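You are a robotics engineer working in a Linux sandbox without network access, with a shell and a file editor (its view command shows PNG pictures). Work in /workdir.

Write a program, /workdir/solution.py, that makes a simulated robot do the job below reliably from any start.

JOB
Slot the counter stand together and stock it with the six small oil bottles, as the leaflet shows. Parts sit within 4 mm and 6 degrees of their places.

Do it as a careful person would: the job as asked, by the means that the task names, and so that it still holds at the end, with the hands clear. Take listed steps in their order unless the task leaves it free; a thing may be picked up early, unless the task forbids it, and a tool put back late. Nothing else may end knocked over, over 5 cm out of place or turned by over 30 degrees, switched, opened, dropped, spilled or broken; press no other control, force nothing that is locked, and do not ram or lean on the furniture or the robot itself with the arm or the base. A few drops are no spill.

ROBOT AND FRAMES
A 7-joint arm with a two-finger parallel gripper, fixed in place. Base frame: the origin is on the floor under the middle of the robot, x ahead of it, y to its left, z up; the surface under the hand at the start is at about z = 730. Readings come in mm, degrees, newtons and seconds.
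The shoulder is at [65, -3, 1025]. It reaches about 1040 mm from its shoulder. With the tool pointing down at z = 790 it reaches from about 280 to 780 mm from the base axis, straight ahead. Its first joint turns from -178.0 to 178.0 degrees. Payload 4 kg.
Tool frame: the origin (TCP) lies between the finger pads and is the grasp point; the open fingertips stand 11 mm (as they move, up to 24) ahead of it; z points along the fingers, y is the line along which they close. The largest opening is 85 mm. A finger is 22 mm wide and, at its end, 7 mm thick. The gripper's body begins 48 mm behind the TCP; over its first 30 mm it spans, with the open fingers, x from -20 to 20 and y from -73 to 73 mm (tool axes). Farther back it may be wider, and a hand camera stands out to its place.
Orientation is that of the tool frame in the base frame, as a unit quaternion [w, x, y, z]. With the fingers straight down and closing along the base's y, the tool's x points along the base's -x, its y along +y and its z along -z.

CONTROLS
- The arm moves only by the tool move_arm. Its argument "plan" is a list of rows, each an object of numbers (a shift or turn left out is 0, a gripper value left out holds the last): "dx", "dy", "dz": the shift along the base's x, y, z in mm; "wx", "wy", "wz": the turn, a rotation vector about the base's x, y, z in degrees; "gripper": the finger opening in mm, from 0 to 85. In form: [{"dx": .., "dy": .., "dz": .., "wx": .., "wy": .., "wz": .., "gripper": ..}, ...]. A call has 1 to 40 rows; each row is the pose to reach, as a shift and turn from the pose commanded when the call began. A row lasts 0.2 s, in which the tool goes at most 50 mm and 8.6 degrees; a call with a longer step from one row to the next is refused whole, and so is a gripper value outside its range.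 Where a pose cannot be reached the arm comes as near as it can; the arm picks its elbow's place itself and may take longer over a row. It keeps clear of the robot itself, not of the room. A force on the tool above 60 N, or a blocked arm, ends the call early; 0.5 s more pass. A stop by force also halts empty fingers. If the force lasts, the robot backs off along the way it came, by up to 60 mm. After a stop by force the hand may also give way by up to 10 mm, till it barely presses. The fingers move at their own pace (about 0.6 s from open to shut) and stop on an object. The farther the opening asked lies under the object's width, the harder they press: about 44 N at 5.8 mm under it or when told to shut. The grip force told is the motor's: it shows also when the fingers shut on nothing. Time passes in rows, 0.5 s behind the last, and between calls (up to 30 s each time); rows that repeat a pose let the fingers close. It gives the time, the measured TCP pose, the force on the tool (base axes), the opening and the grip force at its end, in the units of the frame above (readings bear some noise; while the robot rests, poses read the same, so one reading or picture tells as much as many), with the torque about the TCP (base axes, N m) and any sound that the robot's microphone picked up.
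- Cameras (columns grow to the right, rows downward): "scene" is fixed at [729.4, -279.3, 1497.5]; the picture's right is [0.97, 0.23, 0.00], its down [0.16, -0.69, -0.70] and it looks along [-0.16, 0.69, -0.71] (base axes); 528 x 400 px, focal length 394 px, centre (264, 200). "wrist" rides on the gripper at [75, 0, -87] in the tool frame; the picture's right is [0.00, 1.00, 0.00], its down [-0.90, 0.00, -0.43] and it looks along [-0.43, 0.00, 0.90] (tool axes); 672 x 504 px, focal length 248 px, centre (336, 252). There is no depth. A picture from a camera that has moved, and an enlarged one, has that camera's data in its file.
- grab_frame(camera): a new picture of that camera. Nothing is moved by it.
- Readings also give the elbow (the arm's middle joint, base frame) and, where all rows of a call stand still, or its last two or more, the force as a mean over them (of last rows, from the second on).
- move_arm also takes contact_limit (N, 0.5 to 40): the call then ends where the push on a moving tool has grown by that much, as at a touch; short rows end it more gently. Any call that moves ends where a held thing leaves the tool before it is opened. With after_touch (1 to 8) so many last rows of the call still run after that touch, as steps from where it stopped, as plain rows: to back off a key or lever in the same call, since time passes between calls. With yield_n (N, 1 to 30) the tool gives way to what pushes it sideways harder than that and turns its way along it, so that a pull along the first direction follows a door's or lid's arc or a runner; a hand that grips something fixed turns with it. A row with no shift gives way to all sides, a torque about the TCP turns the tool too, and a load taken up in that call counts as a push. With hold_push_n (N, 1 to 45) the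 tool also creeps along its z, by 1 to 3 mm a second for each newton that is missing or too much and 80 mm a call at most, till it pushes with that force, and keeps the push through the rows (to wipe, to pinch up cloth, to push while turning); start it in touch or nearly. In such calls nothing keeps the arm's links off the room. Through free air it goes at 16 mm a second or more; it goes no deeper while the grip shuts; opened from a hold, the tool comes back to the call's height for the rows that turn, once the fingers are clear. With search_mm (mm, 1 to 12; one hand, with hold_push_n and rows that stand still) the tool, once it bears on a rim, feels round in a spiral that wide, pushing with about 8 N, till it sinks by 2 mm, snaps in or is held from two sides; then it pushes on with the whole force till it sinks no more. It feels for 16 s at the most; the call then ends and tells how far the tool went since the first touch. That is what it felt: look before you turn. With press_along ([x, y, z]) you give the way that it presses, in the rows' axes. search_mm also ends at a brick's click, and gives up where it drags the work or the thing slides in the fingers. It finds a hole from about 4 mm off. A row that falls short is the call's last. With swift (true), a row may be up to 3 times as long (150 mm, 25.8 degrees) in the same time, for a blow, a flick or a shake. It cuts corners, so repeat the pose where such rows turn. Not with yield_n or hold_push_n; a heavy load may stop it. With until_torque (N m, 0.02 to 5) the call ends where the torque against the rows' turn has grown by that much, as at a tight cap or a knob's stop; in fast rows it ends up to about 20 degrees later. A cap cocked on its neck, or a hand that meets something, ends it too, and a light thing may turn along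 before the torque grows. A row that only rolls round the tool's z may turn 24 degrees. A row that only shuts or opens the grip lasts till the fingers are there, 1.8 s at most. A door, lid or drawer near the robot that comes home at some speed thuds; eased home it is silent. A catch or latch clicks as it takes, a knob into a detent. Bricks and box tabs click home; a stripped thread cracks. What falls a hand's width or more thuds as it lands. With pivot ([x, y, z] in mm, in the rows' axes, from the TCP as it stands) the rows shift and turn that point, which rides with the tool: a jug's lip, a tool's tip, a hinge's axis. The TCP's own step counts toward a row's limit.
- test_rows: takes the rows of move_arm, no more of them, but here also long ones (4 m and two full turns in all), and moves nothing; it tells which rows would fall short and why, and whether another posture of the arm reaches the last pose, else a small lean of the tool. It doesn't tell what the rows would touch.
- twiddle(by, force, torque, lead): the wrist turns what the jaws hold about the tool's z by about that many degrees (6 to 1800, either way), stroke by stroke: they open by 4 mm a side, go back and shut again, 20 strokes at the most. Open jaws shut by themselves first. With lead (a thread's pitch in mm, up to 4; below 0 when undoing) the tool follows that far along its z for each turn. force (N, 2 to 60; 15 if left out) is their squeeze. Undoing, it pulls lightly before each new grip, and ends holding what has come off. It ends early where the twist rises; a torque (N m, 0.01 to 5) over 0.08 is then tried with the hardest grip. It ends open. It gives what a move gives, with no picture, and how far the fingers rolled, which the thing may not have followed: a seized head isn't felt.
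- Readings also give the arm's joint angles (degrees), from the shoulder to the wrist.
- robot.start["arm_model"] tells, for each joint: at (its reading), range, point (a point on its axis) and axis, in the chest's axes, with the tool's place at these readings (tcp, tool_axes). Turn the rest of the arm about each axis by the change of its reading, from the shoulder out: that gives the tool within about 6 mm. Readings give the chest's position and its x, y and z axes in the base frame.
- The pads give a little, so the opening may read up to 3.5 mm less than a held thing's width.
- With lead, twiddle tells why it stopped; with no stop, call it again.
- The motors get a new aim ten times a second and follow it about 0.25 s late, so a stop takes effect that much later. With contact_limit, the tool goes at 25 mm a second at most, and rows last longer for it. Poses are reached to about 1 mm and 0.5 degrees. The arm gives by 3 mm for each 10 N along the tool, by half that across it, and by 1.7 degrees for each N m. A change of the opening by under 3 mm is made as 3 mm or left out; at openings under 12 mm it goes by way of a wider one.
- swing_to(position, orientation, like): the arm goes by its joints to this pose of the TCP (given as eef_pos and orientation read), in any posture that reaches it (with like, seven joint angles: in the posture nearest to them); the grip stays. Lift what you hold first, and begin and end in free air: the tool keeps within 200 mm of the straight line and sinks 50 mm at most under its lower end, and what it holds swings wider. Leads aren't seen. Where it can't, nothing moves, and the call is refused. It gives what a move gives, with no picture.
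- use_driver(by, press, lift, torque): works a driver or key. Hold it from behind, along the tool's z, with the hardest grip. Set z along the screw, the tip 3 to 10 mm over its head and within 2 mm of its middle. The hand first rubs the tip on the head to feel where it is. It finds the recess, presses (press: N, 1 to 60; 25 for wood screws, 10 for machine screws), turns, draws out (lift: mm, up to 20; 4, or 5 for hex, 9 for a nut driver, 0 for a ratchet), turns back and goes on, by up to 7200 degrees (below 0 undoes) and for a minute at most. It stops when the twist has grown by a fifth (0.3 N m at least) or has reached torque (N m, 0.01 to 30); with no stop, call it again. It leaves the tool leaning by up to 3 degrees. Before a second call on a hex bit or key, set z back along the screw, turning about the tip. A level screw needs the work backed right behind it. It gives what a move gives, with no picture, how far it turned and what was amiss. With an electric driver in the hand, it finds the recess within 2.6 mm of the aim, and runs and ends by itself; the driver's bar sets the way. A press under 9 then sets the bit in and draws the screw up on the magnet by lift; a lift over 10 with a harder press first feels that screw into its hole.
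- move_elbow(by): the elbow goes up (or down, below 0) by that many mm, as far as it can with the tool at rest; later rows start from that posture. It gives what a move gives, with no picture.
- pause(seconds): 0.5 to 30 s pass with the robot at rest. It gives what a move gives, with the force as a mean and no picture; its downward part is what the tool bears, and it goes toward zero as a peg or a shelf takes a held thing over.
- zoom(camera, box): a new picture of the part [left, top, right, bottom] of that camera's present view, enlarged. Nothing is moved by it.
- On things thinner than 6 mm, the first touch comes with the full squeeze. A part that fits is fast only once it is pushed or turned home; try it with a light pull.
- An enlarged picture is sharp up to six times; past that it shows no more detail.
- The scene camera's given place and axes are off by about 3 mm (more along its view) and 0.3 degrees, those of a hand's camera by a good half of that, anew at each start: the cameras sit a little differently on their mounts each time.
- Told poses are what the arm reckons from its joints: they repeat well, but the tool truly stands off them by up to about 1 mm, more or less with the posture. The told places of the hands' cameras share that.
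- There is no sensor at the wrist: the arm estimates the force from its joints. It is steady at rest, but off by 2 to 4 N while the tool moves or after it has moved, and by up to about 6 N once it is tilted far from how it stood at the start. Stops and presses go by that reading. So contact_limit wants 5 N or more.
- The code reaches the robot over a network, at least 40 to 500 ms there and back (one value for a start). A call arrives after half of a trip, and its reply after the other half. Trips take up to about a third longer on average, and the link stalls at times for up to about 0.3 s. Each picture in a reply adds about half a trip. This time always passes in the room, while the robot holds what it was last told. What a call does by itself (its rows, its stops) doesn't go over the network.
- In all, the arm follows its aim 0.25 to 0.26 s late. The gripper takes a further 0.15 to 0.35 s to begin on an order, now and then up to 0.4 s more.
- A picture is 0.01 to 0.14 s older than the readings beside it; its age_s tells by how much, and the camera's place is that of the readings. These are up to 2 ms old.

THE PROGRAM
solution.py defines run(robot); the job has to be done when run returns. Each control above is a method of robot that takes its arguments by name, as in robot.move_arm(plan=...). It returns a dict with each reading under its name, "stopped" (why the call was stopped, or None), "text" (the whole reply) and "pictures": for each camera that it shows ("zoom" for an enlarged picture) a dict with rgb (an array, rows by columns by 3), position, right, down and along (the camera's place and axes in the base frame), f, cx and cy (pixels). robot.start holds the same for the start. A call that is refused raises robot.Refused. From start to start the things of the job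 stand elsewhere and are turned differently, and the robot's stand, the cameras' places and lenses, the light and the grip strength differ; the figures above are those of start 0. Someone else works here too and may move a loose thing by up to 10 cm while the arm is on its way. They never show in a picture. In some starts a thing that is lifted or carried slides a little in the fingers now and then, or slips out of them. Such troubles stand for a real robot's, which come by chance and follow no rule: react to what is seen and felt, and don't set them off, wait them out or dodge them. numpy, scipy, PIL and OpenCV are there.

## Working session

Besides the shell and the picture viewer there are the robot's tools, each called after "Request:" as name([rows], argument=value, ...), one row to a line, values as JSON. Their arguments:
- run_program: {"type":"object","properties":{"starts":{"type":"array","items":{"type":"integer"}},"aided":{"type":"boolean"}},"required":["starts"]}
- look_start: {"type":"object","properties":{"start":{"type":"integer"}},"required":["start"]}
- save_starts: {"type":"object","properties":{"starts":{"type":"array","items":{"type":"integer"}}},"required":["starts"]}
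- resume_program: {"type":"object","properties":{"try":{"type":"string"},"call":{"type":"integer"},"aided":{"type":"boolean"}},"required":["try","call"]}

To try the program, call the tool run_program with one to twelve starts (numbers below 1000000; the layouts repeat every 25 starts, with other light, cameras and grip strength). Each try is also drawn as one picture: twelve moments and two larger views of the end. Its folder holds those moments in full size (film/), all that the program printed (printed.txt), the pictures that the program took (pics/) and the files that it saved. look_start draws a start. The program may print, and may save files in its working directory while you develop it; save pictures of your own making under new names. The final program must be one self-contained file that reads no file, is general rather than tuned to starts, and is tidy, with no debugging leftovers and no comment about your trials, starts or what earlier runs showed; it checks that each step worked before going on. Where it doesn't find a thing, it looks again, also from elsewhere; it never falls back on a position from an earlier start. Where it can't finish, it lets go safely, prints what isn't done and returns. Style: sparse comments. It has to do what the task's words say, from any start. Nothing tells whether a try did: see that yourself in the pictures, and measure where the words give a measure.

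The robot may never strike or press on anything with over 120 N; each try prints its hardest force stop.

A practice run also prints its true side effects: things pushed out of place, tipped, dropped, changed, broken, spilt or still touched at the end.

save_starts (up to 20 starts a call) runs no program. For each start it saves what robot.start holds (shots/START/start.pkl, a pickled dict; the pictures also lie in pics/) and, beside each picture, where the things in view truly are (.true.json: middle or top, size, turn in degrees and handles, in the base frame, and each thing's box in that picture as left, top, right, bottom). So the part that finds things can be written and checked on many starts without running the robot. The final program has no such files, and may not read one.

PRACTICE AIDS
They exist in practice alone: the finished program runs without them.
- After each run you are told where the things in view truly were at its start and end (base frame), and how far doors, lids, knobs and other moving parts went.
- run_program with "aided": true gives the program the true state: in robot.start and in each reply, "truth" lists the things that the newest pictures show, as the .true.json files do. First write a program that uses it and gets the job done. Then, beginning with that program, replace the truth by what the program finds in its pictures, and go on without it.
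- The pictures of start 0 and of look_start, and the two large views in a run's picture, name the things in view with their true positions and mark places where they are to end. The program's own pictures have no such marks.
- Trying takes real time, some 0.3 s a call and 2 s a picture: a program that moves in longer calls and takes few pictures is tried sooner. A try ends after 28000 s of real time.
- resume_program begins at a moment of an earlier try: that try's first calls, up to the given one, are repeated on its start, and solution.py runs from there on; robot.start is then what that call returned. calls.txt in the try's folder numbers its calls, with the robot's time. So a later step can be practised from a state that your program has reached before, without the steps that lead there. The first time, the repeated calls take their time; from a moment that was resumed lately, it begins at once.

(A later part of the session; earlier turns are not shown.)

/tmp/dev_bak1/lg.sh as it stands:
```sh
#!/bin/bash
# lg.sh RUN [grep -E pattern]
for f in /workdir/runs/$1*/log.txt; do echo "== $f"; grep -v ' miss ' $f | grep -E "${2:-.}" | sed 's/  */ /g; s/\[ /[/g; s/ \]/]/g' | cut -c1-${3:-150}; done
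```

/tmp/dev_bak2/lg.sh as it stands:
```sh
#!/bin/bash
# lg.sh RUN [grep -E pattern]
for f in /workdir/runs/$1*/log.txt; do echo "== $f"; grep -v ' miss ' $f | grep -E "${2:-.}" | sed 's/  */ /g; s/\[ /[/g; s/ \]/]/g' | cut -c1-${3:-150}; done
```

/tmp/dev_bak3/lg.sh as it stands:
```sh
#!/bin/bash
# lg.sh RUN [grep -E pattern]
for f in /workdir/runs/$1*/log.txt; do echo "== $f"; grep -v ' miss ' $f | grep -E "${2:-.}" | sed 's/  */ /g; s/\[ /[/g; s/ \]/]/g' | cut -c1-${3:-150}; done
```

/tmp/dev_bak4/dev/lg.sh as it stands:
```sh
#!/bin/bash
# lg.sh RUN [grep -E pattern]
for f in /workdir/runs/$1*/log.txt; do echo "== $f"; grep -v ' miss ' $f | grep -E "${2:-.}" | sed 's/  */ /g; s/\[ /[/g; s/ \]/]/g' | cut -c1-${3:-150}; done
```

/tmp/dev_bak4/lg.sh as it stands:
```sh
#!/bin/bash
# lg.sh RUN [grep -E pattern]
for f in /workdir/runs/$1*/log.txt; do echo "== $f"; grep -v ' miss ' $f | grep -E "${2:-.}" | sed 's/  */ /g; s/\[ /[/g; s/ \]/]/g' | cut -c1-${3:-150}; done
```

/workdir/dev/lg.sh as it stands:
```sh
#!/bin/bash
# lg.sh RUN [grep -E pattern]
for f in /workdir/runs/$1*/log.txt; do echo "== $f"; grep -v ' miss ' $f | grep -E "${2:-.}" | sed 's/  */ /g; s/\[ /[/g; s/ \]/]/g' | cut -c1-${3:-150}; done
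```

```bash
cd /workdir && grep -E '^\[36\|1(3[6-9]|4[0-7])\]' runs/029_start33/log.txt | sed 's/  */ /g' | cut -c1-220; grep -E '^\[3[3-7]\|' runs/029_start33/log.txt | grep -v miss | sed 's/  */ /g' | cut -c1-200; echo; grep -E '^\[36\|1(3[6-9]|4[0-7])\]' runs/029_start31/log.txt | sed 's/  */ /g' | cut -c1-220; grep -E '^\[3[3-7]\|' runs/029_start31/log.txt | grep -v miss | sed 's/  */ /g' | cut -c1-200; cat dev/vw.py
```

```text
[36|136] miss [-0.01 0.35 0.41] [ 0.02 -0.12 -0.11] F [-1.1 -0.9 0.4] [0.31, -0.06, 0.07] j [41.1, 47.6, 14.9, 73.7, 5.7, 54.9, -76.3] 
[36|137] miss [-0.43 -0.25 0.11] [-0.31 0.38 0.07] F [-0.3 -3.3 -0.5] [0.49, 0.0, -0.02] j [41.1, 48.4, 14.8, 73.4, 5.7, 55.0, -76.1] 
[36|137] eased 1.4 [ 5.8 0.21 42.5 ] lag 0.1 [-0.3 -3.3 -0.5] False
[36|138] miss [0.31 1.35 2.91] [-0.01 -0.11 0.11] F [0.4 2.3 4.3] [0.0, 0.13, -0.13] j [41.0, 48.4, 14.8, 74.4, 5.6, 53.4, -76.3] 
[36|138] eased 1.4 [ 7.38 0.27 37.32] lag 2.9 [0.4 2.3 4.3] False
[36|139] miss [ 0.27 -1.35 2.11] [-0.02 0.14 -0.03] F [1.9 0.8 2.8] [-0.02, 0.19, 0.01] j [41.1, 49.3, 14.9, 74.6, 5.5, 52.6, -76.5] 
[36|139] eased 1.4 [ 7.05 0.09 27.7 ] lag 2.1 [1.9 0.8 2.8] False
[36|140] miss [-0.09 1.15 2.71] [ 0.09 -0.15 0.12] F [1.3 2.9 3. ] [0.11, -0.01, 0.02] j [41.2, 49.4, 14.9, 75.2, 5.5, 51.6, -76.6] 
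[36|140] eased 1.4 [ 7.19 -0.07 24.32] lag 2.7 [1.3 2.9 3. ] False
[36|141] miss [ 0.19 -0.25 2.51] [-0.01 -0.11 0.11] F [ 1.2 -0.1 4.4] [0.34, 0.14, -0.05] j [41.1, 49.6, 14.9, 75.0, 5.4, 51.7, -76.6] 
[36|141] eased 1.4 [ 7.37 -0.01 22.52] lag 2.5 [ 1.2 -0.1 4.4] False
[36|142] miss [0.39 0.05 3.11] [-0.02 0.14 -0.03] F [ 0.2 -0.6 4.1] [0.44, 0.11, 0.1] j [41.1, 49.9, 14.9, 75.0, 5.4, 51.5, -76.6] 
[36|142] swept [ 7.2 0.23 19.3 ] [ 0.2 -0.6 4.1] [0.44, 0.11, 0.1] False
[36|143] miss [ 2.98 -2.93 2.21] [-0.14 -0.18 -0.01] F [ 4.9 -4.6 2.9] [0.61, -0.12, 0.02] j [42.3, 49.7, 15.2, 75.9, 5.5, 51.1, -77.7] 
[36|143] swept [-0.98 -0.2 18.43] [ 4.9 -4.6 2.9] [0.61, -0.12, 0.02] False
[36|144] miss [ 1.31 -1.26 2.21] [-0.25 -0.14 -0.03] F [ 1.5 -3.2 3.6] [0.53, -0.19, 0.04] j [42.2, 49.8, 15.2, 75.7, 5.5, 51.2, -77.6] 
[36|144] swept [-0.8 -0.13 18.43] [ 1.5 -3.2 3.6] [0.53, -0.19, 0.04] False
[36|145] miss [ 1.31 -1.46 15.41] [-0.14 -0.18 -0.01] F [ 3.4 -2.9 0.3] [0.52, -0.01, 0.02] j [42.3, 49.7, 15.3, 76.0, 5.5, 50.9, -77.6] stopped in row 12: the force on the tool changed by as much as was asked; the comma
[36|145] swept [-0.7 -0.21 18.43] [ 3.4 -2.9 0.3] [0.52, -0.01, 0.02] True
[36|146] miss [-1.23 1.06 22.41] [-0.16 -0.18 0.1 ] F [ 1.7 -2.2 0.9] [0.56, 0.29, -0.08] j [42.3, 49.7, 15.3, 76.0, 5.4, 50.9, -77.4] stopped in row 25: the force on the tool changed by as much as was asked; the command
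[36|146] swept [-0.47 -0.02 18.43] [ 1.7 -2.2 0.9] [0.56, 0.29, -0.08] True
[36|147] fingers 22 22.0 
[33|127] sight [ 0.11 -0.14 0. 0. 0. 0.03] 0.96 err [ 0.1 -1.6 0. ] tilt 0
[33|128] fingers 0 5.9 
[33|128] width 5.9 [-1.2 -1.3 -0.9] 38.2
[35|134] in hand [ 0. 0.37 0.01 -0. -0. -0.04] 0.97 err [ 0.3 0.1 -0.6] tilt 0
[36|135] stand [0.78 0.39 0. 0. 0. 0.06] 0.92
[36|137] eased 1.4 [ 5.8 0.21 42.5 ] lag 0.1 [-0.3 -3.3 -0.5] False
[36|138] eased 1.4 [ 7.38 0.27 37.32] lag 2.9 [0.4 2.3 4.3] False
[36|139] eased 1.4 [ 7.05 0.09 27.7 ] lag 2.1 [1.9 0.8 2.8] False
[36|140] eased 1.4 [ 7.19 -0.07 24.32] lag 2.7 [1.3 2.9 3. ] False
[36|141] eased 1.4 [ 7.37 -0.01 22.52] lag 2.5 [ 1.2 -0.1 4.4] False
[36|142] swept [ 7.2 0.23 19.3 ] [ 0.2 -0.6 4.1] [0.44, 0.11, 0.1] False
[36|143] swept [-0.98 -0.2 18.43] [ 4.9 -4.6 2.9] [0.61, -0.12, 0.02] False
[36|144] swept [-0.8 -0.13 18.43] [ 1.5 -3.2 3.6] [0.53, -0.19, 0.04] False
[36|145] swept [-0.7 -0.21 18.43] [ 3.4 -2.9 0.3] [0.52, -0.01, 0.02] True
[36|146] swept [-0.47 -0.02 18.43] [ 1.7 -2.2 0.9] [0.56, 0.29, -0.08] True
[36|147] fingers 22 22.0 
[37|151] foot [-2.68 -0.76 0. 0. 0. 0.17] 0.91
[37|151] sits side panel [-0.23 -0.6 0.4 -5.1 0.17 0.04] 0.83 err [ 1.6 -1.9 0.3] tilt 5
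[37|151] sits side panel [-0.28 -0.69 0.89 -4.89 0.06 -0.1 ] 0.85 err [ 0.7 -1.9 -0.2] tilt 5
[37|151] sits cross brace [ 1.52 0.63 17.92 1.67 -0.01 0.04] 0.98 err [1.9 0.7 0.1] tilt 1
[37|151] lean [-5.1, -4.9] si(-102,842)t5 si(89,842)t5 cr(3,803)t1
[37|153] fingers 30 30.1 
[37|154] swing [14.9, 23.5, -0.8, 68.5, 0.2, 88.2, 0.1] [16. 23. 0. 69. -0. 88. 0.] [-0.05 -0.4 -0.38 0.14 -0.21 -0.04] 
[37|154] plan 0.2

[36|136] miss [-0.51 -0.14 0.12] [ 0.07 -0.04 0.17] F [-0.3 -1.8 -0.2] [0.12, -0.05, 0.03] j [56.4, 50.0, 22.3, 70.2, -0.9, 62.0, -90.8] 
[36|137] miss [-0.72 0.07 -0.08] [0.01 0.11 0.15] F [-2.8 -1.8 -2. ] [-0.18, -0.03, -0.21] j [56.4, 50.7, 22.2, 70.0, -1.1, 61.8, -90.9] 
[36|137] eased 1.4 [ 5.44 0.44 42.31] lag -0.1 [-2.8 -1.8 -2. ] False
[36|138] miss [0.1 0.96 2.92] [ 0.19 -0.1 0.08] F [-1.9 -0.8 2.2] [0.11, -0.28, -0.02] j [56.3, 50.7, 22.2, 70.9, -1.1, 60.5, -90.9] 
[36|138] eased 1.4 [ 7.27 -0.16 37.31] lag 2.9 [-1.9 -0.8 2.2] False
[36|139] miss [-0.02 -1.33 2.02] [0.01 0.11 0.15] F [-1.7 -2.8 4.5] [0.2, 0.17, 0.15] j [56.2, 51.7, 22.1, 71.0, -1.3, 59.8, -91.0] 
[36|139] eased 1.4 [ 6.96 0.07 27.61] lag 2.0 [-1.7 -2.8 4.5] False
[36|140] miss [0.1 1.16 2.22] [ 0.29 -0.14 0.1 ] F [0.4 1.3 4.4] [-0.04, 0.12, -0.09] j [56.3, 51.7, 22.1, 71.7, -1.3, 58.7, -91.2] 
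[36|140] eased 1.4 [ 7.09 0.04 23.81] lag 2.2 [0.4 1.3 4.4] False
[36|141] miss [-0.01 -0.04 2.62] [ 0.17 -0.09 0.19] F [-1.2 -1.1 5.8] [-0.02, 0.1, 0.07] j [56.2, 52.0, 22.0, 71.4, -1.4, 58.9, -91.1] 
[36|141] eased 1.4 [ 6.97 0.1 22.61] lag 2.6 [-1.2 -1.1 5.8] False
[36|142] miss [-0.01 0.06 2.72] [ 0.17 -0.09 0.19] F [-1.6 -1.5 6.9] [0.01, 0.04, 0.16] j [56.2, 52.3, 22.0, 71.5, -1.4, 58.5, -91.2] 
[36|142] swept [ 6.9 0.16 18.91] [-1.6 -1.5 6.9] [0.01, 0.04, 0.16] False
[36|143] miss [ 2.95 -3.51 1.62] [ 0.03 -0.17 0.03] F [ 0.7 -4.1 5.3] [-0.27, -0.09, 0.08] j [57.1, 52.5, 22.1, 71.3, -1.4, 58.8, -92.2] 
[36|143] swept [-0.66 0.07 17.82] [ 0.7 -4.1 5.3] [-0.27, -0.09, 0.08] False
[36|144] miss [ 1.23 -1.51 1.62] [ 0.03 -0.17 0.03] F [ 0.2 -1.8 3.9] [-0.28, -0.12, 0.03] j [57.2, 52.5, 22.1, 71.4, -1.4, 58.7, -92.2] 
[36|144] swept [-0.8 0.06 17.82] [ 0.2 -1.8 3.9] [-0.28, -0.12, 0.03] False
[36|145] miss [ 1.33 -1.71 14.82] [-0.07 -0.1 0.06] F [ 0.1 -1.3 2.1] [-0.18, -0.09, 0.03] j [57.2, 52.5, 22.1, 71.4, -1.4, 58.8, -92.1] stopped in row 10: the force on the tool changed by as much as was asked; the comma
[36|145] swept [-0.56 -0.06 17.83] [ 0.1 -1.3 2.1] [-0.18, -0.09, 0.03] True
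[36|146] miss [-0.83 1.39 21.72] [-0.12 -0.22 0.02] F [-0.9 -1.7 2.3] [-0.19, -0.06, -0.02] j [57.2, 52.6, 22.2, 71.2, -1.4, 59.0, -92.1] stopped in row 25: the force on the tool changed by as much as was asked; the comm
[36|146] swept [-0.44 0.33 17.73] [-0.9 -1.7 2.3] [-0.19, -0.06, -0.02] True
[36|147] fingers 22 22.0 
[33|127] sight [0.1 0.11 0. 0. 0. 0.03] 0.96 err [-0.8 -0.7 0. ] tilt 0
[33|128] fingers 0 6.1 
[33|128] width 6.1 [-2.8 -1.3 0.5] 37.9
[35|134] in hand [-0. 0.05 -0.18 -0. -0. 0.14] 0.95 err [-0.5 0.7 0.5] tilt 0
[36|135] stand [ 0.4 0.32 0. 0. 0. -0.05] 0.93
[36|137] eased 1.4 [ 5.44 0.44 42.31] lag -0.1 [-2.8 -1.8 -2. ] False
[36|138] eased 1.4 [ 7.27 -0.16 37.31] lag 2.9 [-1.9 -0.8 2.2] False
[36|139] eased 1.4 [ 6.96 0.07 27.61] lag 2.0 [-1.7 -2.8 4.5] False
[36|140] eased 1.4 [ 7.09 0.04 23.81] lag 2.2 [0.4 1.3 4.4] False
[36|141] eased 1.4 [ 6.97 0.1 22.61] lag 2.6 [-1.2 -1.1 5.8] False
[36|142] swept [ 6.9 0.16 18.91] [-1.6 -1.5 6.9] [0.01, 0.04, 0.16] False
[36|143] swept [-0.66 0.07 17.82] [ 0.7 -4.1 5.3] [-0.27, -0.09, 0.08] False
[36|144] swept [-0.8 0.06 17.82] [ 0.2 -1.8 3.9] [-0.28, -0.12, 0.03] False
[36|145] swept [-0.56 -0.06 17.83] [ 0.1 -1.3 2.1] [-0.18, -0.09, 0.03] True
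[36|146] swept [-0.44 0.33 17.73] [-0.9 -1.7 2.3] [-0.19, -0.06, -0.02] True
[36|147] fingers 22 22.0 
[37|151] foot [-1.1 -0.07 0. 0. 0. 0.1 ] 0.93
[37|151] sits side panel [-0.26 -0.57 0.66 -5.09 0.26 0.14] 0.85 err [ 0.9 -0.5 0.2] tilt 5
[37|151] sits side panel [-0.32 -0.68 0.8 -5.02 0.11 -0.04] 0.68 err [ 0.7 -0.4 0.1] tilt 5
[37|151] sits cross brace [ 0.11 0.69 17.67 1.65 0.04 -0.01] 0.98 err [0.8 0.7 0.3] tilt 1
[37|151] lean [-5.1, -5.0] si(-103,842)t5 si(87,842)t5 cr(1,803)t1
[37|153] fingers 30 30.0 
[37|154] swing [35.3, 23.4, -0.9, 68.8, 0.3, 87.8, 0.1] [36. 23. 0. 69. 0. 88. 0.] [ 0.75 0.05 0.43 0.11 0.04 -0.12] 
[37|154] plan 0.1
import sys,pickle,cv2,numpy as np
exec(open('/workdir/dev/lib.py').read())
run=glob.glob('/workdir/runs/'+sys.argv[1]+'*')[0]; nc=int(sys.argv[2]); sc=float(sys.argv[3])
V,M=pickle.load(open(run+'/views.pkl','rb')); ims=[]
for a in sys.argv[4:]:
    i=int(a.rstrip('r'))-1; im=cv2.imdecode(V[i]['rgb'],1); im=cv2.resize(im,None,fx=sc,fy=sc,interpolation=cv2.INTER_AREA if sc<1 else cv2.INTER_CUBIC)
    if not a.endswith('r'):
        for k,n,pose,px in M:
            if k==i:
                for p in px: cv2.circle(im,tuple(np.round(((p+.5)*sc-.5)*16).astype(int)),10,(0,255,255),-1,cv2.LINE_AA,4)
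    cv2.putText(im,str(i+1),(3,14),0,.5,(255,0,255)); ims.append(im)
mont(ims,nc)
```

```bash
cd /workdir && ls runs | tr '\n' ' '; echo; cat dev/p_brace.py dev/p_x1.py dev/p_x2.py
```

```text
002_start0 003_start0 004_start0 005_start0 006_start0 007_start0 007_start1 007_start4 008_start1 009_start1 010_start1 011_start1 012_start1 013_start0 013_start2 013_start4 013_start7 014_start0 015_start0 015_start7 016_start0 016_start1 016_start2 016_start7 017_start1 018_start1 019_start1 020_start1 021_start0 021_start1 021_start2 021_start3 021_start4 021_start7 022_start1 022_start2 022_start3 022_start5 023_start1 023_start3 023_start6 023_start8 024_start25 024_start26 024_start28 024_start30 024_start31 024_start33 025_start0 026_start26 026_start28 027_start25 027_start28 028_start25 028_start28 029_start25 029_start26 029_start28 029_start30 029_start31 029_start33 
_insert = Job.insert
del STEPS[3:]
def insert(self, seat):
    if seat.shape is not BRACE:
        return _insert(self, seat)
    arm = self.arm
    turn = self.choose_turn(seat, inv(self.grip))[1]
    target = self.target(seat)
    def tool(x=0., y=0., z=0.):
        return self.base @ shifted(target, x, y, z) @ turn @ inv(self.grip)
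    def state():
        return untwist(inv(self.base @ target) @ arm.pose @ self.grip @ inv(turn))
    def leans():
        view = self.picture()
        out = []
        for s in STEPS[:2]:
            screens = [Thing(self.held, arm.pose @ self.grip)]
            pose, sup = fit([view], PANEL, self.base @ self.done[s], (1, 1, 0, 6, 0, .3), screens, (0, 0, 0))
            T = inv(self.base) @ pose
            out.append(f'{np.degrees(T[0,2]):.1f}/{T[0,3]+47*T[0,2]-s.pose[0,3]:.1f}({sup:.1f})')
        return ' '.join(out) + ' ' + built_truth(self)
    def down(dx, z0, z1, amp, rate=.2):
        n = int(round((z0 - z1) / rate))
        poses = [tool(dx, amp * np.sin(k * np.pi / 3), z0 - rate * k) for k in range(1, n + 1)] + [tool(dx, 0, z1)]
        return arm.follow(poses, contact_limit=10)
    self.travel(tool(z=seat.depth + 12))
    self.sight_held()
    self.sight_stand()
    log('X camera side', np.sign((inv(self.base) @ arm.pose @ MOUNT)[0, 3]), 'panels', [self.done[s][:3, 3] - s.pose[:3, 3] for s in STEPS[:2]])
    arm.feel(tool(z=48), 3)
    down(0, 48, 39, 1.2, .3); down(0, 39, 30, 1, 1); down(0, 30, 21, 1.2, .3)
    log('X above', state(), leans())
    for dx, amp in ((0, 2), (1.2, 2), (-1.2, 2), (0, 0)):
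        arm.feel(tool(dx, 0, 20), 1)
        st = down(dx, 20, 13 if amp else 15, amp)
        log('X peck', dx, amp, state(), bool(st), leans())
        arm.feel(tool(dx, 0, 21), 1)
        log('X    up', state(), leans())
    self.sight_held()
    arm.feel(tool(0, 0, 20), 1)
    down(0, 20, 13, 2)
    log('X last', state(), leans())
    down(0, 13, 7, 1, .5)
    log('X 7', state(), leans())
    arm.feel(tool(z=-10), 1.5, 10)
    log('X pushed', state(), leans())
    self.done[seat] = target
    return 0
Job.insert = insert
def check(self, seat):
    self.inspect()
    log('X lean', [round(float(np.degrees(T[0, 2])), 1) for s, T in self.done.items() if s.shape is PANEL], built_truth(self))
Job.check = check
def take_all(self):
    pass
del STEPS[3:]
_run = Descent.run
def drun(self, lodged, go):
    if self.seat.shape is not BRACE:
        return _run(self, lodged, go)
    site, arm, seat = self.site, self.arm, self.seat
    monitor(site, 'before')
    site.travel(self.tool(z=seat.depth + 20))
    self.slide(); site.sight_stand()
    log('X camera side', np.sign((inv(site.base) @ arm.pose @ MOUNT)[0, 3]))
    def st(tag):
        arm.rest()
        R = site.base[:3, :3]
        monitor(site, f'{tag} at {self.offset().round(1)} F {(arm.force @ R).round(1)} T {(np.array(arm.reply["torque"]) @ R).round(2)}')
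    self.lower(seat.ledge + 2, -7); st('above')
    arm.feel(self.tool(-7, 0, 16.3), 1, 8); st('landed')
    arm.feel(self.tool(5.3, 0, 16.3), .5, 14); st('swept')
    arm.feel(self.tool(0, 0, 16.3), .5, 14); st('back')
    for z in (15, 13.5, 12, 9, 5, 1):
        arm.feel(self.tool(0, 0, z), .5, 10)
        for x in (2, -2, 0):
            arm.feel(self.tool(x, 0, z), .5, 14); st(f'{x},{z}')
    self.push(); st('pushed')
    site.release(); monitor(site, 'released')
    raise SystemExit
Descent.run = drun
_run0 = run
def run(robot):
    try:
        _run0(robot)
    except SystemExit:
        pass
del STEPS[3:]
_adv = Job.advance
def adv(self, seat):
    if seat.shape is BRACE:
        monitor(self, 'before')
        pinch(self, STEPS[0], (7,), 'L')
        pinch(self, STEPS[0], (0,), 'L')
    return _adv(self, seat)
Job.advance = adv
_run = Descent.run
def drun(self, lodged, go):
    if self.seat.shape is not BRACE:
        return _run(self, lodged, go)
    site, arm, seat = self.site, self.arm, self.seat
    site.travel(self.tool(z=seat.depth + 20))
    self.slide(); site.sight_stand()
    _CAL['brace'] = 0
    def st(tag, mon=True):
        arm.rest()
        R = site.base[:3, :3]
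        t = f'{tag} at {self.offset().round(1)} F {(arm.force @ R).round(1)} T {(np.array(arm.reply["torque"]) @ R)[1]:.2f}'
        monitor(site, t) if mon else log('X', t)
    self.lower(seat.ledge + 3, 0); st('above')
    for x in (2, -2, 0, 2, -2, 0):
        arm.feel(self.tool(x, 0, 21), .5, 14); st(f'free {x}', False)
    for x in (0, .7, -.7, 1.4, -1.4, 0):
        k = nudge(arm, self.tool(x, 0, 19.5)); st(f'nudged {x} {k}', False)
        arm.feel(shifted(arm.aim, z=-4), .5, 10); st('peck')
        if self.offset()[2] < 16.2:
            break
        arm.feel(shifted(arm.aim, z=4), 1, 10)
    arm.feel(shifted(arm.aim, z=-4), .5, 10); st('deeper')
    site.release(); monitor(site, 'released', True)
    site.done[seat] = seat.pose
    pinch(site, STEPS[0], (0, -7, 7, 0), 'L')
    pinch(site, STEPS[1], (0, -7, 7, 0), 'R')
    raise SystemExit
Descent.run = drun
```

```bash
cd /workdir && for r in 021 022 023; do for f in runs/${r}_*/log.txt; do echo "== $f"; grep -v ' miss ' $f | awk '/stage seat cross/{p=1} /stage seat shelf/{p=0} p' | grep -E 'eased|CAUGHT|pushed|swept|sits' | head -14 | sed 's/  */ /g; s/\[ /[/g; s/ \]/]/g' | cut -c1-110; done; done | head -130
```

```text
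== runs/021_start0/log.txt
== runs/021_start1/log.txt
== runs/021_start2/log.txt
== runs/021_start3/log.txt
== runs/021_start4/log.txt
== runs/021_start7/log.txt
== runs/022_start1/log.txt
== runs/022_start2/log.txt
== runs/022_start3/log.txt
== runs/022_start5/log.txt
== runs/023_start1/log.txt
== runs/023_start3/log.txt
== runs/023_start6/log.txt
== runs/023_start8/log.txt
```

```bash
cd /workdir && dev/lg.sh 024 '\] X' 140 | head -100
```

```text
== /workdir/runs/024_start25/log.txt
[19|69] X lean [-0.2] si(-93,842)t0
[26|98] X lean [-0.1, -0.1] si(-93,842)t0 si(96,841)t0
[32|117] X camera side 1.0 panels [array([-0.09, -0.14, -0.06]), array([0.11, -0.54, 0.16])]
[33|123] X above [0.28 -0.22 20.61 0.23 0.16 -0.2] -0.1/-0.2(0.0) 0.1/-0.4(0.9) si(-90,842)t2 si(96,842)t0 cr(1,806)t0
[34|127] X peck 0 2 [0.52 -0.32 15.6 0.12 0.63 -0.16] False -0.1/-0.2(0.0) 0.1/-0.3(0.8) si(-87,842)t4 si(96,842)t0 cr(1,801)t2
[35|130] X up [-0.48 -0.22 20.05 0.05 0.22 -0.07] -0.1/-0.2(0.0) 0.2/-0.1(0.8) si(-88,842)t3 si(96,842)t0 cr(1,806)t1
[36|134] X peck 1.2 2 [1.13 -0.62 14.44 0.25 0.58 -0.04] False -0.1/-0.2(0.0) 0.5/-0.1(0.9) si(-85,841)t6 si(97,842)t0 cr(1,800)t2
[37|137] X up [1.2 -0.36 20.25 0.31 -0.03 -0.03] -0.1/-0.2(0.0) 0.6/0.0(0.8) si(-89,842)t3 si(97,842)t1 cr(2,806)t2
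[38|141] X peck -1.2 2 [-0.28 -0.51 14.55 0.25 0.32 -0.04] False -0.1/-0.2(0.0) -0.4/-1.0(0.8) si(-88,842)t4 si(94,842)t0 cr(1,800)t2
[39|144] X up [-1.36 -0.38 19.85 0.1 0.12 -0.06] -0.1/-0.2(0.0) -0.9/-1.5(0.8) si(-92,842)t2 si(94,842)t1 cr(-0,806)t2
[40|148] X peck 0 0 [0.37 0.16 15.6 0.31 0.22 -0.03] False -0.1/-0.2(0.0) 0.7/-0.3(0.8) si(-88,842)t4 si(97,842)t1 cr(1,801)t2
[41|151] X up [-0.02 -0.2 20.06 0.26 0.07 -0.04] -0.1/-0.2(0.0) 0.5/-0.3(0.9) si(-89,842)t3 si(97,842)t0 cr(1,806)t2
[44|157] X last [0.39 -0.66 12.53 0.26 0.07 0.02] -0.1/-0.2(0.0) -0.1/-0.7(0.8) si(-87,842)t4 si(95,842)t0 cr(1,801)t2
[45|160] X 7 [0.67 0.15 10.3 0.2 0.42 0.01] -0.1/-0.2(0.0) 0.7/-0.2(0.8) si(-87,842)t5 si(97,842)t1 cr(2,798)t3
[46|163] X pushed [1.01 0.03 8.09 0.25 0.32 0.02] -0.1/-0.2(0.0) 0.8/-0.3(0.8) si(-87,842)t5 si(97,842)t1 cr(2,796)t4
[47|168] X lean [4.5, 0.5] si(-85,842)t5 si(98,842)t1 cr(3,796)t4
== /workdir/runs/024_start26/log.txt
[19|69] X lean [0.1] si(-95,842)t0
[26|98] X lean [0.1, -0.1] si(-94,842)t0 si(96,842)t0
[32|117] X camera side -1.0 panels [array([0.01, -0.32, -0.24]), array([0.04, -0.81, 0.13])]
[33|123] X above [-0.36 0.21 22.24 0.26 0.1 -0.23] -0.3/-0.4(0.8) -0.1/-0.0(0.0) si(-95,842)t0 si(93,842)t1 cr(1,808)t0
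[34|127] X peck 0 2 [-0.42 -0.63 12.85 0.08 0.28 -0.2] False 0.0/-0.1(0.8) -0.1/-0.0(0.0) si(-94,842)t0 si(96,842)t1 cr(0,799)t1
[35|130] X up [-0.54 0.08 20.67 0.26 0.1 -0.23] 0.1/-0.2(0.8) -0.1/-0.0(0.0) si(-94,842)t0 si(98,842)t2 cr(0,806)t2
[36|134] X peck 1.2 2 [0.8 -0.21 13.58 0.11 0.18 -0.21] False 1.4/0.7(0.8) -0.1/-0.0(0.0) si(-92,842)t2 si(98,842)t1 cr(2,799)t1
[37|137] X up [1.21 -0.36 20.6 0.16 0.07 -0.1] 1.7/0.9(0.8) -0.1/-0.0(0.0) si(-91,842)t2 si(100,842)t3 cr(2,806)t1
[38|141] X peck -1.2 2 [-1.46 -0.32 13.39 0.16 0.07 -0.1] False 0.1/-0.2(0.8) -0.1/-0.0(0.0) si(-94,842)t0 si(94,842)t1 cr(0,800)t2
[39|144] X up [-0.77 -0.23 20.38 0.13 0.18 -0.1] -0.8/-0.8(0.8) -0.1/-0.0(0.0) si(-96,842)t0 si(96,842)t1 cr(-0,806)t1
[40|148] X peck 0 0 [0.08 0.03 17.08 0.2 0.32 -0.11] False 0.4/0.1(0.8) -0.1/-0.0(0.0) si(-94,842)t1 si(96,842)t0 cr(1,802)t0
[41|151] X up [0.03 0.05 20.53 0.16 0.07 -0.1] 0.1/-0.1(0.8) -0.1/-0.0(0.0) si(-94,842)t0 si(96,842)t0 cr(1,806)t1
[44|157] X last [-0.48 -0.61 14.2 0.1 -0.08 -0.] 0.5/0.1(0.8) -0.1/-0.0(0.0) si(-94,842)t1 si(93,842)t1 cr(0,800)t1
[45|160] X 7 [0.22 -0.15 7.18 0.18 0.32 -0.16] 0.8/0.7(0.8) -0.1/-0.0(0.0) si(-93,842)t1 si(97,842)t1 cr(1,793)t1
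[46|163] X pushed [0.98 0.17 0.32 0.15 0.07 -0.16] 2.6/1.6(0.8) -0.1/-0.0(0.0) si(-90,842)t3 si(99,842)t2 cr(2,786)t0
[47|168] X lean [2.7, 2.1] si(-90,842)t3 si(99,842)t2 cr(2,786)t0
== /workdir/runs/024_start28/log.txt
[19|69] X lean [0.2] si(-94,842)t0
[26|98] X lean [0.2, -0.0] si(-94,842)t0 si(96,841)t0
[32|117] X camera side -1.0 panels [array([-0.07, -0.33, -0.22]), array([0.05, -0.6 , -0.32])]
[33|123] X above [0.19 0.1 21.77 0.24 0.14 -0.18] 0.2/0.3(0.8) -0.0/0.0(0.0) si(-94,842)t0 si(89,842)t4 cr(1,807)t1
[34|127] X peck 0 2 [-0.11 -0.06 15.87 -0.07 -0.43 -0.1] False 0.4/0.6(0.9) -0.0/0.0(0.0) si(-94,842)t1 si(87,842)t5 cr(1,801)t1
[35|130] X up [0.4 0.04 20.95 0.1 -0.13 -0.05] -0.0/0.2(0.9) -0.0/0.0(0.0) si(-94,842)t0 si(88,842)t5 cr(1,806)t1
[36|134] X peck 1.2 2 [0.56 0.2 16.92 0.08 0.33 -0.04] False 0.1/0.3(0.9) -0.0/0.0(0.0) si(-94,841)t0 si(89,842)t4 cr(2,802)t0
[37|137] X up [1.45 -0.04 20.25 -0.03 -0.17 -0.14] 0.8/1.0(0.9) -0.0/0.0(0.0) si(-93,842)t1 si(91,842)t3 cr(2,806)t1
[38|141] X peck -1.2 2 [-1.06 -0.08 15.52 0.07 -0.51 -0.12] False -1.4/-0.9(0.9) -0.0/0.0(0.0) si(-96,842)t1 si(86,841)t6 cr(-0,801)t1
[39|144] X up [-0.93 0.17 21. 0.11 -0.25 -0.16] -1.2/-0.6(0.9) -0.0/0.0(0.0) si(-96,842)t1 si(89,842)t4 cr(-0,807)t1
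[40|148] X peck 0 0 [0.37 0.42 16.33 0.04 0.09 -0.04] False -0.0/0.2(0.8) -0.0/0.0(0.0) si(-94,842)t0 si(88,842)t5 cr(1,802)t1
[41|151] X up [0.01 0.1 21.03 0.1 -0.13 -0.05] -0.3/0.1(0.8) -0.0/0.0(0.0) si(-95,842)t0 si(89,842)t4 cr(1,807)t1
[44|157] X last [0.12 0.06 14.61 0.14 -0.36 -0.11] 0.2/0.6(0.9) -0.0/0.0(0.0) si(-94,842)t0 si(88,842)t5 cr(1,801)t1
[45|160] X 7 [0.89 0.3 12.46 0.18 -0.48 -0.09] 0.6/0.8(0.8) -0.0/0.0(0.0) si(-93,842)t1 si(89,842)t4 cr(2,799)t3
[46|163] X pushed [0.28 0.46 10.41 0.17 -0.47 -0.12] 0.8/1.2(0.9) -0.0/0.0(0.0) si(-93,842)t1 si(89,842)t4 cr(1,797)t4
[47|168] X lean [1.0, -4.0] si(-93,842)t1 si(89,842)t4 cr(1,798)t3
== /workdir/runs/024_start30/log.txt
[19|68] X lean [0.0] si(-95,842)t0
[28|102] X lean [-0.0, -0.2] si(-95,842)t0 si(94,842)t0
[34|121] X camera side 1.0 panels [array([-0.04, -0.41, -0.2]), array([0.13, -0.26, 0.14])]
[35|127] X above [0.65 0.11 20.59 0.1 -0.24 -0.02] -0.0/-0.0(0.0) -0.1/-0.0(0.8) si(-88,842)t5 si(95,842)t0 cr(-0,806)t0
[36|131] X peck 0 2 [0.85 -0.43 14.25 0.01 -0.03 -0.03] False -0.0/-0.0(0.0) 0.7/0.1(0.8) si(-88,842)t5 si(96,842)t1 cr(1,800)t2
[37|134] X up [0.12 -0.36 19.53 -0.01 -0.28 -0.04] -0.0/-0.0(0.0) 0.3/-0.3(0.8) si(-92,842)t3 si(95,842)t0 cr(-1,805)t2
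[38|138] X peck 1.2 2 [1.16 -0.2 14.34 0.16 -0.09 -0.01] False -0.0/-0.0(0.0) 1.4/0.7(0.8) si(-88,842)t5 si(96,842)t1 cr(1,800)t2
[39|141] X up [1.64 -0.41 20.34 -0.01 -0.28 -0.04] -0.0/-0.0(0.0) 1.4/0.6(0.8) si(-92,842)t3 si(96,842)t1 cr(1,806)t2
[40|145] X peck -1.2 2 [-0.49 -0.67 14.2 0.16 -0.09 -0.01] False -0.0/-0.0(0.0) -0.2/-0.6(0.9) si(-92,842)t2 si(94,842)t0 cr(-1,800)t2
[41|148] X up [-0.93 -0.4 19.99 -0.01 -0.28 -0.04] -0.0/-0.0(0.0) -0.6/-1.0(0.8) si(-97,842)t0 si(93,842)t1 cr(-2,806)t2
[42|152] X peck 0 0 [0.23 -0.09 14.47 0.1 -0.24 -0.02] False -0.0/-0.0(0.0) 0.3/-0.3(0.8) si(-92,842)t2 si(95,842)t0 cr(-1,800)t2
[43|155] X up [-0.1 -0.28 20.24 -0.01 -0.28 -0.04] -0.0/-0.0(0.0) 0.6/-0.1(0.8) si(-95,842)t0 si(95,842)t1 cr(1,806)t2
[46|161] X last [0.36 -0.88 12.51 0.16 -0.09 0.04] -0.0/-0.0(0.0) 0.3/0.0(0.8) si(-94,842)t1 si(95,842)t0 cr(-1,800)t2
[47|164] X 7 [-0.25 -0.48 7.83 0.1 -0.24 0.03] -0.0/-0.0(0.0) -0.8/-1.0(0.8) si(-97,842)t1 si(93,842)t1 cr(-1,796)t2
[48|167] X pushed [0.23 -0.75 -2.24 0.13 -0.61 -0.12] -0.0/-0.0(0.0) 0.3/-0.2(0.8) si(-94,842)t1 si(95,842)t0 cr(-1,786)t0
[49|172] X lean [0.8, 0.2] si(-94,842)t1 si(95,842)t0 cr(0,786)t0
== /workdir/runs/024_start31/log.txt
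[19|69] X lean [0.0] si(-94,842)t0
[26|98] X lean [0.0, 0.1] si(-94,841)t0 si(96,842)t0
[32|117] X camera side -1.0 panels [array([-0.17, -0.58, -0.11]), array([-0.02, -0.71, 0.13])]
[33|123] X above [0.64 0.24 23.9 0.21 0.21 -0.06] -0.2/-0.3(0.8) 0.1/0.1(0.0) si(-94,841)t0 si(96,841)t0 cr(1,809)t0
[34|127] X peck 0 2 [0.66 -0.07 17.23 0.26 0.1 -0.07] False -0.4/-0.2(0.8) 0.1/0.1(0.0) si(-95,841)t0 si(95,841)t0 cr(1,802)t0
[35|130] X up [-0.2 -0.61 19.88 -0. -0.14 -0.03] -1.5/-1.9(0.7) 0.1/0.1(0.0) si(-97,843)t2 si(94,842)t1 cr(0,805)t0
[36|134] X peck 1.2 2 [1.16 -0.03 17.27 0.32 0.01 0.03] False -0.4/-0.4(0.8) 0.1/0.1(0.0) si(-95,842)t0 si(95,841)t0 cr(2,802)t0
[37|137] X up [1.27 -0.67 19.06 0.05 0.01 -0.04] 0.2/-0.4(0.7) 0.1/0.1(0.0) si(-94,843)t1 si(96,843)t1 cr(2,805)t0
[38|141] X peck -1.2 2 [-1.29 -0.47 13.75 0.02 0.12 0.07] False -2.0/-1.4(0.9) 0.1/0.1(0.0) si(-97,842)t2 si(92,842)t2 cr(-1,799)t0
[39|144] X up [-1.1 -0.26 20.24 0.06 0.26 -0.04] -2.7/-2.2(0.8) 0.1/0.1(0.0) si(-98,842)t3 si(94,842)t1 cr(-1,806)t0
[40|148] X peck 0 0 [-0.18 0.31 17.75 0.12 0.17 0.05] False -2.2/-1.8(0.8) 0.1/0.1(0.0) si(-98,842)t2 si(95,842)t0 cr(1,803)t0
[41|151] X up [-0.14 -0.35 20.92 0.07 0.01 0.06] -2.9/-2.4(0.8) 0.1/0.1(0.0) si(-99,842)t3 si(96,842)t0 cr(1,806)t0
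[44|157] X last [-0.04 -0.34 14.45 0.06 0.26 -0.06] -1.0/-0.8(0.8) 0.1/0.1(0.0) si(-95,842)t1 si(94,842)t1 cr(0,799)t1
[45|160] X 7 [-0.69 -0.15 9.08 0.15 -0.2 -0.07] -1.6/-1.3(0.8) 0.1/0.1(0.0) si(-97,842)t2 si(92,842)t2 cr(-1,794)t0
[46|163] X pushed [0.44 -0.1 0.87 0.09 -0.35 -0.06] 0.2/-0.0(0.8) 0.1/0.1(0.0) si(-94,842)t0 si(96,841)t0 cr(1,786)t0
[47|168] X lean [0.4, -0.0] si(-94,842)t0 si(95,841)t0 cr(1,786)t0
== /workdir/runs/024_start33/log.txt
[19|69] X lean [0.0] si(-93,842)t0
[26|98] X lean [0.0, -0.1] si(-93,842)t0 si(97,841)t0
[32|117] X camera side 1.0 panels [array([-0.06, -0.37, -0.06]), array([0.01, -0.58, 0.19])]
[33|123] X above [-0.33 0.17 23.15 -0.03 -0.17 -0.06] 0.0/-0.0(0.0) 0.1/-0.0(0.8) si(-93,842)t1 si(96,841)t0 cr(0,808)t0
[34|127] X peck 0 2 [1.32 0.3 15.12 -0.08 -0.07 0.04] False 0.0/-0.0(0.0) 1.0/0.7(0.8) si(-90,842)t3 si(97,842)t1 cr(2,800)t1
[35|130] X up [-0.91 -0.09 19.49 -0.28 0.12 0.05] 0.0/-0.0(0.0) 0.3/0.1(0.8) si(-93,842)t1 si(96,842)t0 cr(0,805)t1
[36|134] X peck 1.2 2 [1.75 0.47 14.72 -0.12 0.04 0.03] False 0.0/-0.0(0.0) 1.6/1.1(0.8) si(-90,842)t3 si(98,842)t1 cr(2,800)t2
[37|137] X up [0.39 -0.21 19.03 -0.19 -0.11 0.02] 0.0/-0.0(0.0) 0.7/0.2(0.8) si(-92,842)t1 si(96,842)t1 cr(1,805)t1
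[38|141] X peck -1.2 2 [0.32 -0.01 14.8 -0.17 -0.1 -0.09] False 0.0/-0.0(0.0) -0.4/-0.5(0.8) si(-93,842)t2 si(94,842)t0 cr(0,800)t2
[39|144] X up [-1.66 -0.25 19.52 -0.25 0.01 0.16] 0.0/-0.0(0.0) -0.4/-0.7(0.8) si(-95,842)t0 si(94,842)t0 cr(-1,805)t1
[40|148] X peck 0 0 [0.23 0.18 16.64 -0.08 -0.07 0.04] False 0.0/-0.0(0.0) 0.6/-0.1(0.8) si(-92,842)t2 si(96,842)t1 cr(0,802)t1
[41|151] X up [-0.71 0.1 19.13 -0.31 -0.16 0.11] 0.0/-0.0(0.0) 0.4/-0.2(0.8) si(-93,842)t1 si(96,842)t0 cr(0,804)t1
[44|157] X last [0.18 0.34 14.17 -0.07 0.2 0.13] 0.0/-0.0(0.0) 0.5/-0.3(0.8) si(-90,842)t3 si(96,842)t0 cr(1,800)t2
[45|160] X 7 [-0.45 0.36 8.43 -0.07 -0.43 0.09] 0.0/-0.0(0.0) -0.8/-1.1(0.8) si(-97,842)t1 si(94,842)t1 cr(0,795)t1
```

```bash
cd /workdir && dev/lg.sh 028 '\] X' 150 | head -70
```

```text
== /workdir/runs/028_start25/log.txt
[26|103] X cal 0.96
[27|103] X before foot 0.2,0.1,-0.1 | -0.2(0.8) | -0.2(0.9) 
[28|111] X L pinch 7 at [5.3 -0.1 0.7] F [-1.7 1.6 2.9] foot 0.2,0.1,-0.1 | 1.6(0.9) | -0.1(0.9) 
[29|114] X L let go foot 0.2,0.1,-0.1 | 1.6(0.8) | -0.2(0.9) si(-91,842)t1 si(97,842)t0
[30|122] X L pinch 0 at [-0.5 -0. 0.1] F [-0.8 -0.7 0.9] foot 0.2,0.1,-0.1 | -0.1(0.8) | -0.2(0.9) 
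[31|125] X L let go foot 0.2,0.1,-0.1 | -0.2(0.8) | -0.1(0.9) si(-94,842)t0 si(97,842)t0
[38|154] X above at [0. -0.2 20.9] F [-0.8 -0. 0.5] T 0.05 foot 0.3,0.2,-0.1 | 0.5(0.5) | -2.6(0.8) | B x-0.6 z19.2,20.3(0.8) 
[38|156] X free 2 at [2. 0.3 21.4] F [-1.2 -0.8 0.5] T 0.05
[38|158] X free -2 at [-0.7 0.3 21.1] F [0.5 0.3 0.4] T -0.02
[38|160] X free 0 at [-0.1 0.1 21.3] F [-1.4 0.5 0.6] T -0.00
[38|162] X free 2 at [2. 0.2 21.4] F [-1.4 0.4 0.7] T -0.19
[38|164] X free -2 at [-1.2 0.1 21.] F [0.7 0.7 -0.1] T -0.20
[38|166] X free 0 at [0.3 0.1 21.3] F [-0.8 0.2 -0.2] T 0.02
[38|170] X nudged 0 2 at [0.2 -0.1 19.5] F [0.8 1.9 1.9] T -0.05
[39|173] X peck at [-0.7 -0.3 16.3] F [-1.6 1.5 3.7] T -0.20 foot 0.3,0.1,-0.1 | -0.7(0.5) | -2.6(0.8) | B x-1.0 z13.1,16.0(0.8) 
[39|180] X nudged 0.7 4 at [0.3 0.1 19.5] F [0.9 1.9 0.8] T -0.10
[40|183] X peck at [-0.4 -0. 16.4] F [-1.8 1.4 2.1] T 0.04 foot 0.3,0.0,-0.1 | -0.4(0.5) | -1.4(0.9) | B x-0.6 z12.8,15.4(0.8) 
[40|187] X nudged -0.7 1 at [-0.7 0.1 19.2] F [0.5 1.4 0.9] T -0.06
[41|190] X peck at [-0.9 0.2 15.7] F [-0.6 -0.4 2.9] T -0.20 foot 0.3,-0.0,-0.1 | -1.2(0.5) | -1.8(0.8) | B x-1.5 z12.5,14.8(0.8) 
[42|193] X deeper at [-1.1 0. 13.7] F [-0.4 0.9 3.5] T -0.07 foot 0.3,0.0,-0.1 | -0.3(0.5) | -1.1(0.8) | B x-1.0 z7.4,10.6(0.8) 
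[43|196] X released foot 0.3,-0.0,-0.1 | 0.3(0.7) | -1.1(0.8) | B x-0.4 z9.3,11.8(1.0) si(-93,842)t0 si(95,842)t1 cr(2,796)t0
[44|204] X L pinch 0 at [0. 0.1 -0.1] F [0.3 -0.1 2.] foot 0.3,-0.2,-0.1 | 0.1(0.8) | -1.0(0.9) | B x0.1 z10.2,13.4(1.0) 
[45|207] X L pinch -7 at [-6. 0.1 -0.2] F [2. 0.8 1.3] foot 0.3,-0.2,-0.1 | -1.6(0.8) | -1.0(0.9) | B x0.0 z7.0,19.4(1.0) 
[46|210] X L pinch 7 at [6.3 -0.2 0.] F [-3.4 2. -1.] foot 0.3,-0.2,-0.1 | 1.9(0.8) | 1.0(0.8) | B x1.0 z6.0,6.3(0.9) 
[47|213] X L pinch 0 at [0.5 0.1 0.1] F [1.6 1.3 0.3] foot 0.3,-0.2,-0.1 | 0.3(0.8) | 0.2(0.8) | B x1.0 z6.8,13.5(0.9) 
[48|216] X L let go foot 0.3,-0.2,-0.1 | 0.4(0.8) | 0.2(0.9) | B x1.1 z7.2,14.1(1.0) si(-93,842)t0 si(97,842)t0 cr(2,794)t2
[49|224] X R pinch 0 at [0.5 0.3 -0.2] F [-0.9 1.2 0.3] foot 0.3,-0.1,-0.1 | 1.3(0.8) | 0.4(0.8) | B x1.7 z7.2,11.0(1.0) 
[50|227] X R pinch -7 at [-5.9 0.2 -0.3] F [2.7 0.1 0.7] foot 0.3,-0.1,-0.1 | -0.5(0.8) | -1.6(0.8) | B x0.5 z7.7,10.9(0.9) 
[51|230] X R pinch 7 at [5.4 -0. -0.3] F [-3.7 -0.4 0.9] foot 0.3,-0.1,-0.1 | 1.1(0.8) | 1.7(0.8) | B x1.8 z2.1,3.2(0.9) 
[52|233] X R pinch 0 at [0.3 0.2 -0.2] F [1.8 -0.4 -0.1] foot 0.3,-0.1,-0.1 | 1.1(0.8) | 0.2(0.8) | B x1.8 z2.3,3.4(0.9) 
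[53|236] X R let go foot 0.3,-0.2,-0.1 | 1.2(0.8) | 0.1(0.8) | B x1.7 z2.4,3.4(0.9) si(-91,842)t1 si(97,842)t0 cr(2,786)t1
== /workdir/runs/028_start28/log.txt
[26|103] X cal 0.92
[27|103] X before foot -0.1,0.1,0.0 | 0.2(0.9) | 0.0(0.8) 
[28|111] X L pinch 7 at [6. 0.2 -0.2] F [-1. -2.8 0.4] foot -0.2,0.1,0.0 | 1.6(0.9) | -0.2(0.8) 
[29|114] X L let go foot -0.2,0.1,0.0 | 1.9(0.8) | -0.2(0.8) si(-91,842)t2 si(96,842)t0
[30|122] X L pinch 0 at [-0.3 0.3 -0.2] F [0.7 -1.6 2.3] foot -0.1,0.1,0.0 | -0.2(0.8) | -0.2(0.8) 
[31|125] X L let go foot -0.2,0.1,0.0 | -0.2(0.8) | -0.2(0.8) si(-94,842)t0 si(96,842)t0
[38|154] X above at [0.2 0.2 22.1] F [1.1 0.5 1.3] T 0.21 foot -0.0,0.0,0.0 | 0.7(0.8) | 0.7(0.6) | B x0.7 z21.4,21.8(1.0) 
[38|156] X free 2 at [1.6 0.1 21.4] F [0.4 0.3 1.2] T 0.12
[38|158] X free -2 at [-0.8 0. 21.1] F [1.7 -0.5 0.8] T 0.18
[38|160] X free 0 at [0.3 -0. 21.2] F [1.2 -1. 0.1] T 0.25
[38|162] X free 2 at [2.6 0.1 21.1] F [0.6 -0.8 1.4] T 0.23
[38|164] X free -2 at [-0.9 -0.1 21.4] F [1.7 -0.5 -0.1] T 0.21
[38|166] X free 0 at [0.5 0.3 21.1] F [1.9 -1. -0.4] T 0.38
[38|172] X nudged 0 4 at [0.1 -0.1 18.8] F [0.7 -0.8 -0.3] T 0.00
[39|175] X peck at [-0.2 0.2 16.8] F [1. -1.6 4.3] T 0.01 foot -0.0,-0.1,-0.0 | 0.2(0.8) | 0.4(0.6) | B x0.1 z16.0,16.6(1.0) 
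[39|182] X nudged 0.7 4 at [0.8 0.2 19.6] F [0.8 -1.4 -2.7] T 0.15
[40|185] X peck at [1. -0.1 17.8] F [-0.5 1. 2.2] T 0.00 foot -0.1,-0.2,-0.0 | 1.0(0.8) | 1.4(0.7) | B x1.1 z16.9,17.4(0.9) 
[40|189] X nudged -0.7 1 at [-0.4 0.1 19.4] F [1.7 -2.1 -0.9] T 0.03
[41|192] X peck at [-0.4 0. 16.4] F [1.4 -0.7 4.1] T 0.10 foot -0.1,-0.2,0.0 | -0.2(0.8) | 0.2(0.6) | B x-0.3 z16.2,16.8(1.0) 
[41|195] X nudged 1.4 0 at [1.9 -0.2 19.7] F [-0.8 -1.9 -1.7] T 0.08
[42|198] X peck at [1.9 0.1 16.5] F [-0.1 -2. 2.3] T -0.12 foot -0.0,-0.2,0.0 | 0.9(0.8) | 0.9(0.6) | B x2.1 z16.2,16.5(1.0) 
[42|204] X nudged -1.4 3 at [-1.4 0.1 19.9] F [1.9 -1.4 -1.6] T 0.28
[43|207] X peck at [-1.7 0.2 17.4] F [1.9 -1.6 2.3] T 0.22 foot -0.0,-0.2,0.0 | -2.4(0.8) | -2.3(0.7) | B x-1.7 z17.1,16.9(0.9) 
[43|210] X nudged 0 0 at [-0.1 0.1 19.7] F [1. -2.1 -0.8] T 0.32
[44|213] X peck at [0.7 0.4 15.8] F [1.2 0.5 1.7] T 0.13 foot -0.1,-0.2,0.0 | 0.9(0.8) | -0.3(0.6) | B x1.2 z14.9,15.5(1.0) 
[45|216] X deeper at [1.1 0.2 12.9] F [3. 1. 3.9] T 0.21 foot -0.1,-0.2,0.0 | 1.6(0.8) | 0.1(0.6) | B x1.3 z12.3,12.7(1.0) 
[46|219] X released foot -0.1,-0.3,-0.0 | 0.3(0.8) | -0.6(0.6) | B x1.2 z9.7,11.1(1.0) si(-95,842)t0 si(94,842)t1 cr(-0,796)t0
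[47|227] X L pinch 0 at [0.2 -0.3 -0.3] F [-0.6 -1.2 2.] foot -0.2,-0.3,0.0 | -0.0(0.8) | -0.8(0.7) | B x1.6 z8.7,9.8(1.0) 
[48|230] X L pinch -7 at [-6.2 -0.1 -0.3] F [2.8 -3.5 2.1] foot -0.1,-0.2,-0.0 | -2.0(0.8) | -2.8(0.7) | B x1.3 z1.5,9.0(1.0) 
[49|233] X L pinch 7 at [5.4 -0.1 -0.3] F [-1.9 -2.4 2.4] foot -0.2,-0.2,0.0 | 1.4(0.8) | 0.7(0.7) | B x3.1 z-0.7,0.0(0.9) 
[50|236] X L pinch 0 at [0.5 -0.1 -0.1] F [3.3 -0.5 0.3] foot -0.1,-0.2,-0.0 | 0.2(0.8) | -0.0(0.7) | B x2.8 z-1.7,3.9(1.0) 
[51|239] X L let go foot -0.2,-0.2,-0.0 | 1.5(0.8) | -0.0(0.7) | B x3.4 z-1.8,-0.2(0.9) si(-93,842)t1 si(95,842)t0 cr(1,786)t1
[52|247] X R pinch 0 at [0.3 -0.1 -0.] F [0.9 -1.8 0.5] foot -0.1,-0.2,0.0 | 1.5(0.9) | 0.3(0.7) | B x3.5 z-1.9,-0.7(0.9) 
[53|250] X R pinch -7 at [-5.6 -0.1 0.2] F [3.8 -3.3 0.4] foot -0.5,-0.1,0.1 | 0.7(0.8) | -1.4(0.7) | B x3.3 z-2.6,-0.5(0.9) 
[54|253] X R pinch 7 at [5.4 -0. 0.2] F [-2. -1.1 1.3] foot -0.4,-0.1,0.1 | 0.8(0.8) | 1.9(0.7) | B x4.6 z-2.6,-1.0(0.9) 
[55|256] X R pinch 0 at [0.5 -0.4 0.5] F [2. -1.5 0.3] foot -0.4,-0.1,0.1 | 0.9(0.8) | 0.7(0.8) | B x4.6 z-2.8,-1.5(0.9) 
[56|259] X R let go foot -0.4,-0.1,0.1 | 0.9(0.8) | 0.6(0.8) | B x4.8 z-3.1,-1.7(0.9) si(-94,842)t1 si(95,842)t0 cr(1,786)t1
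```

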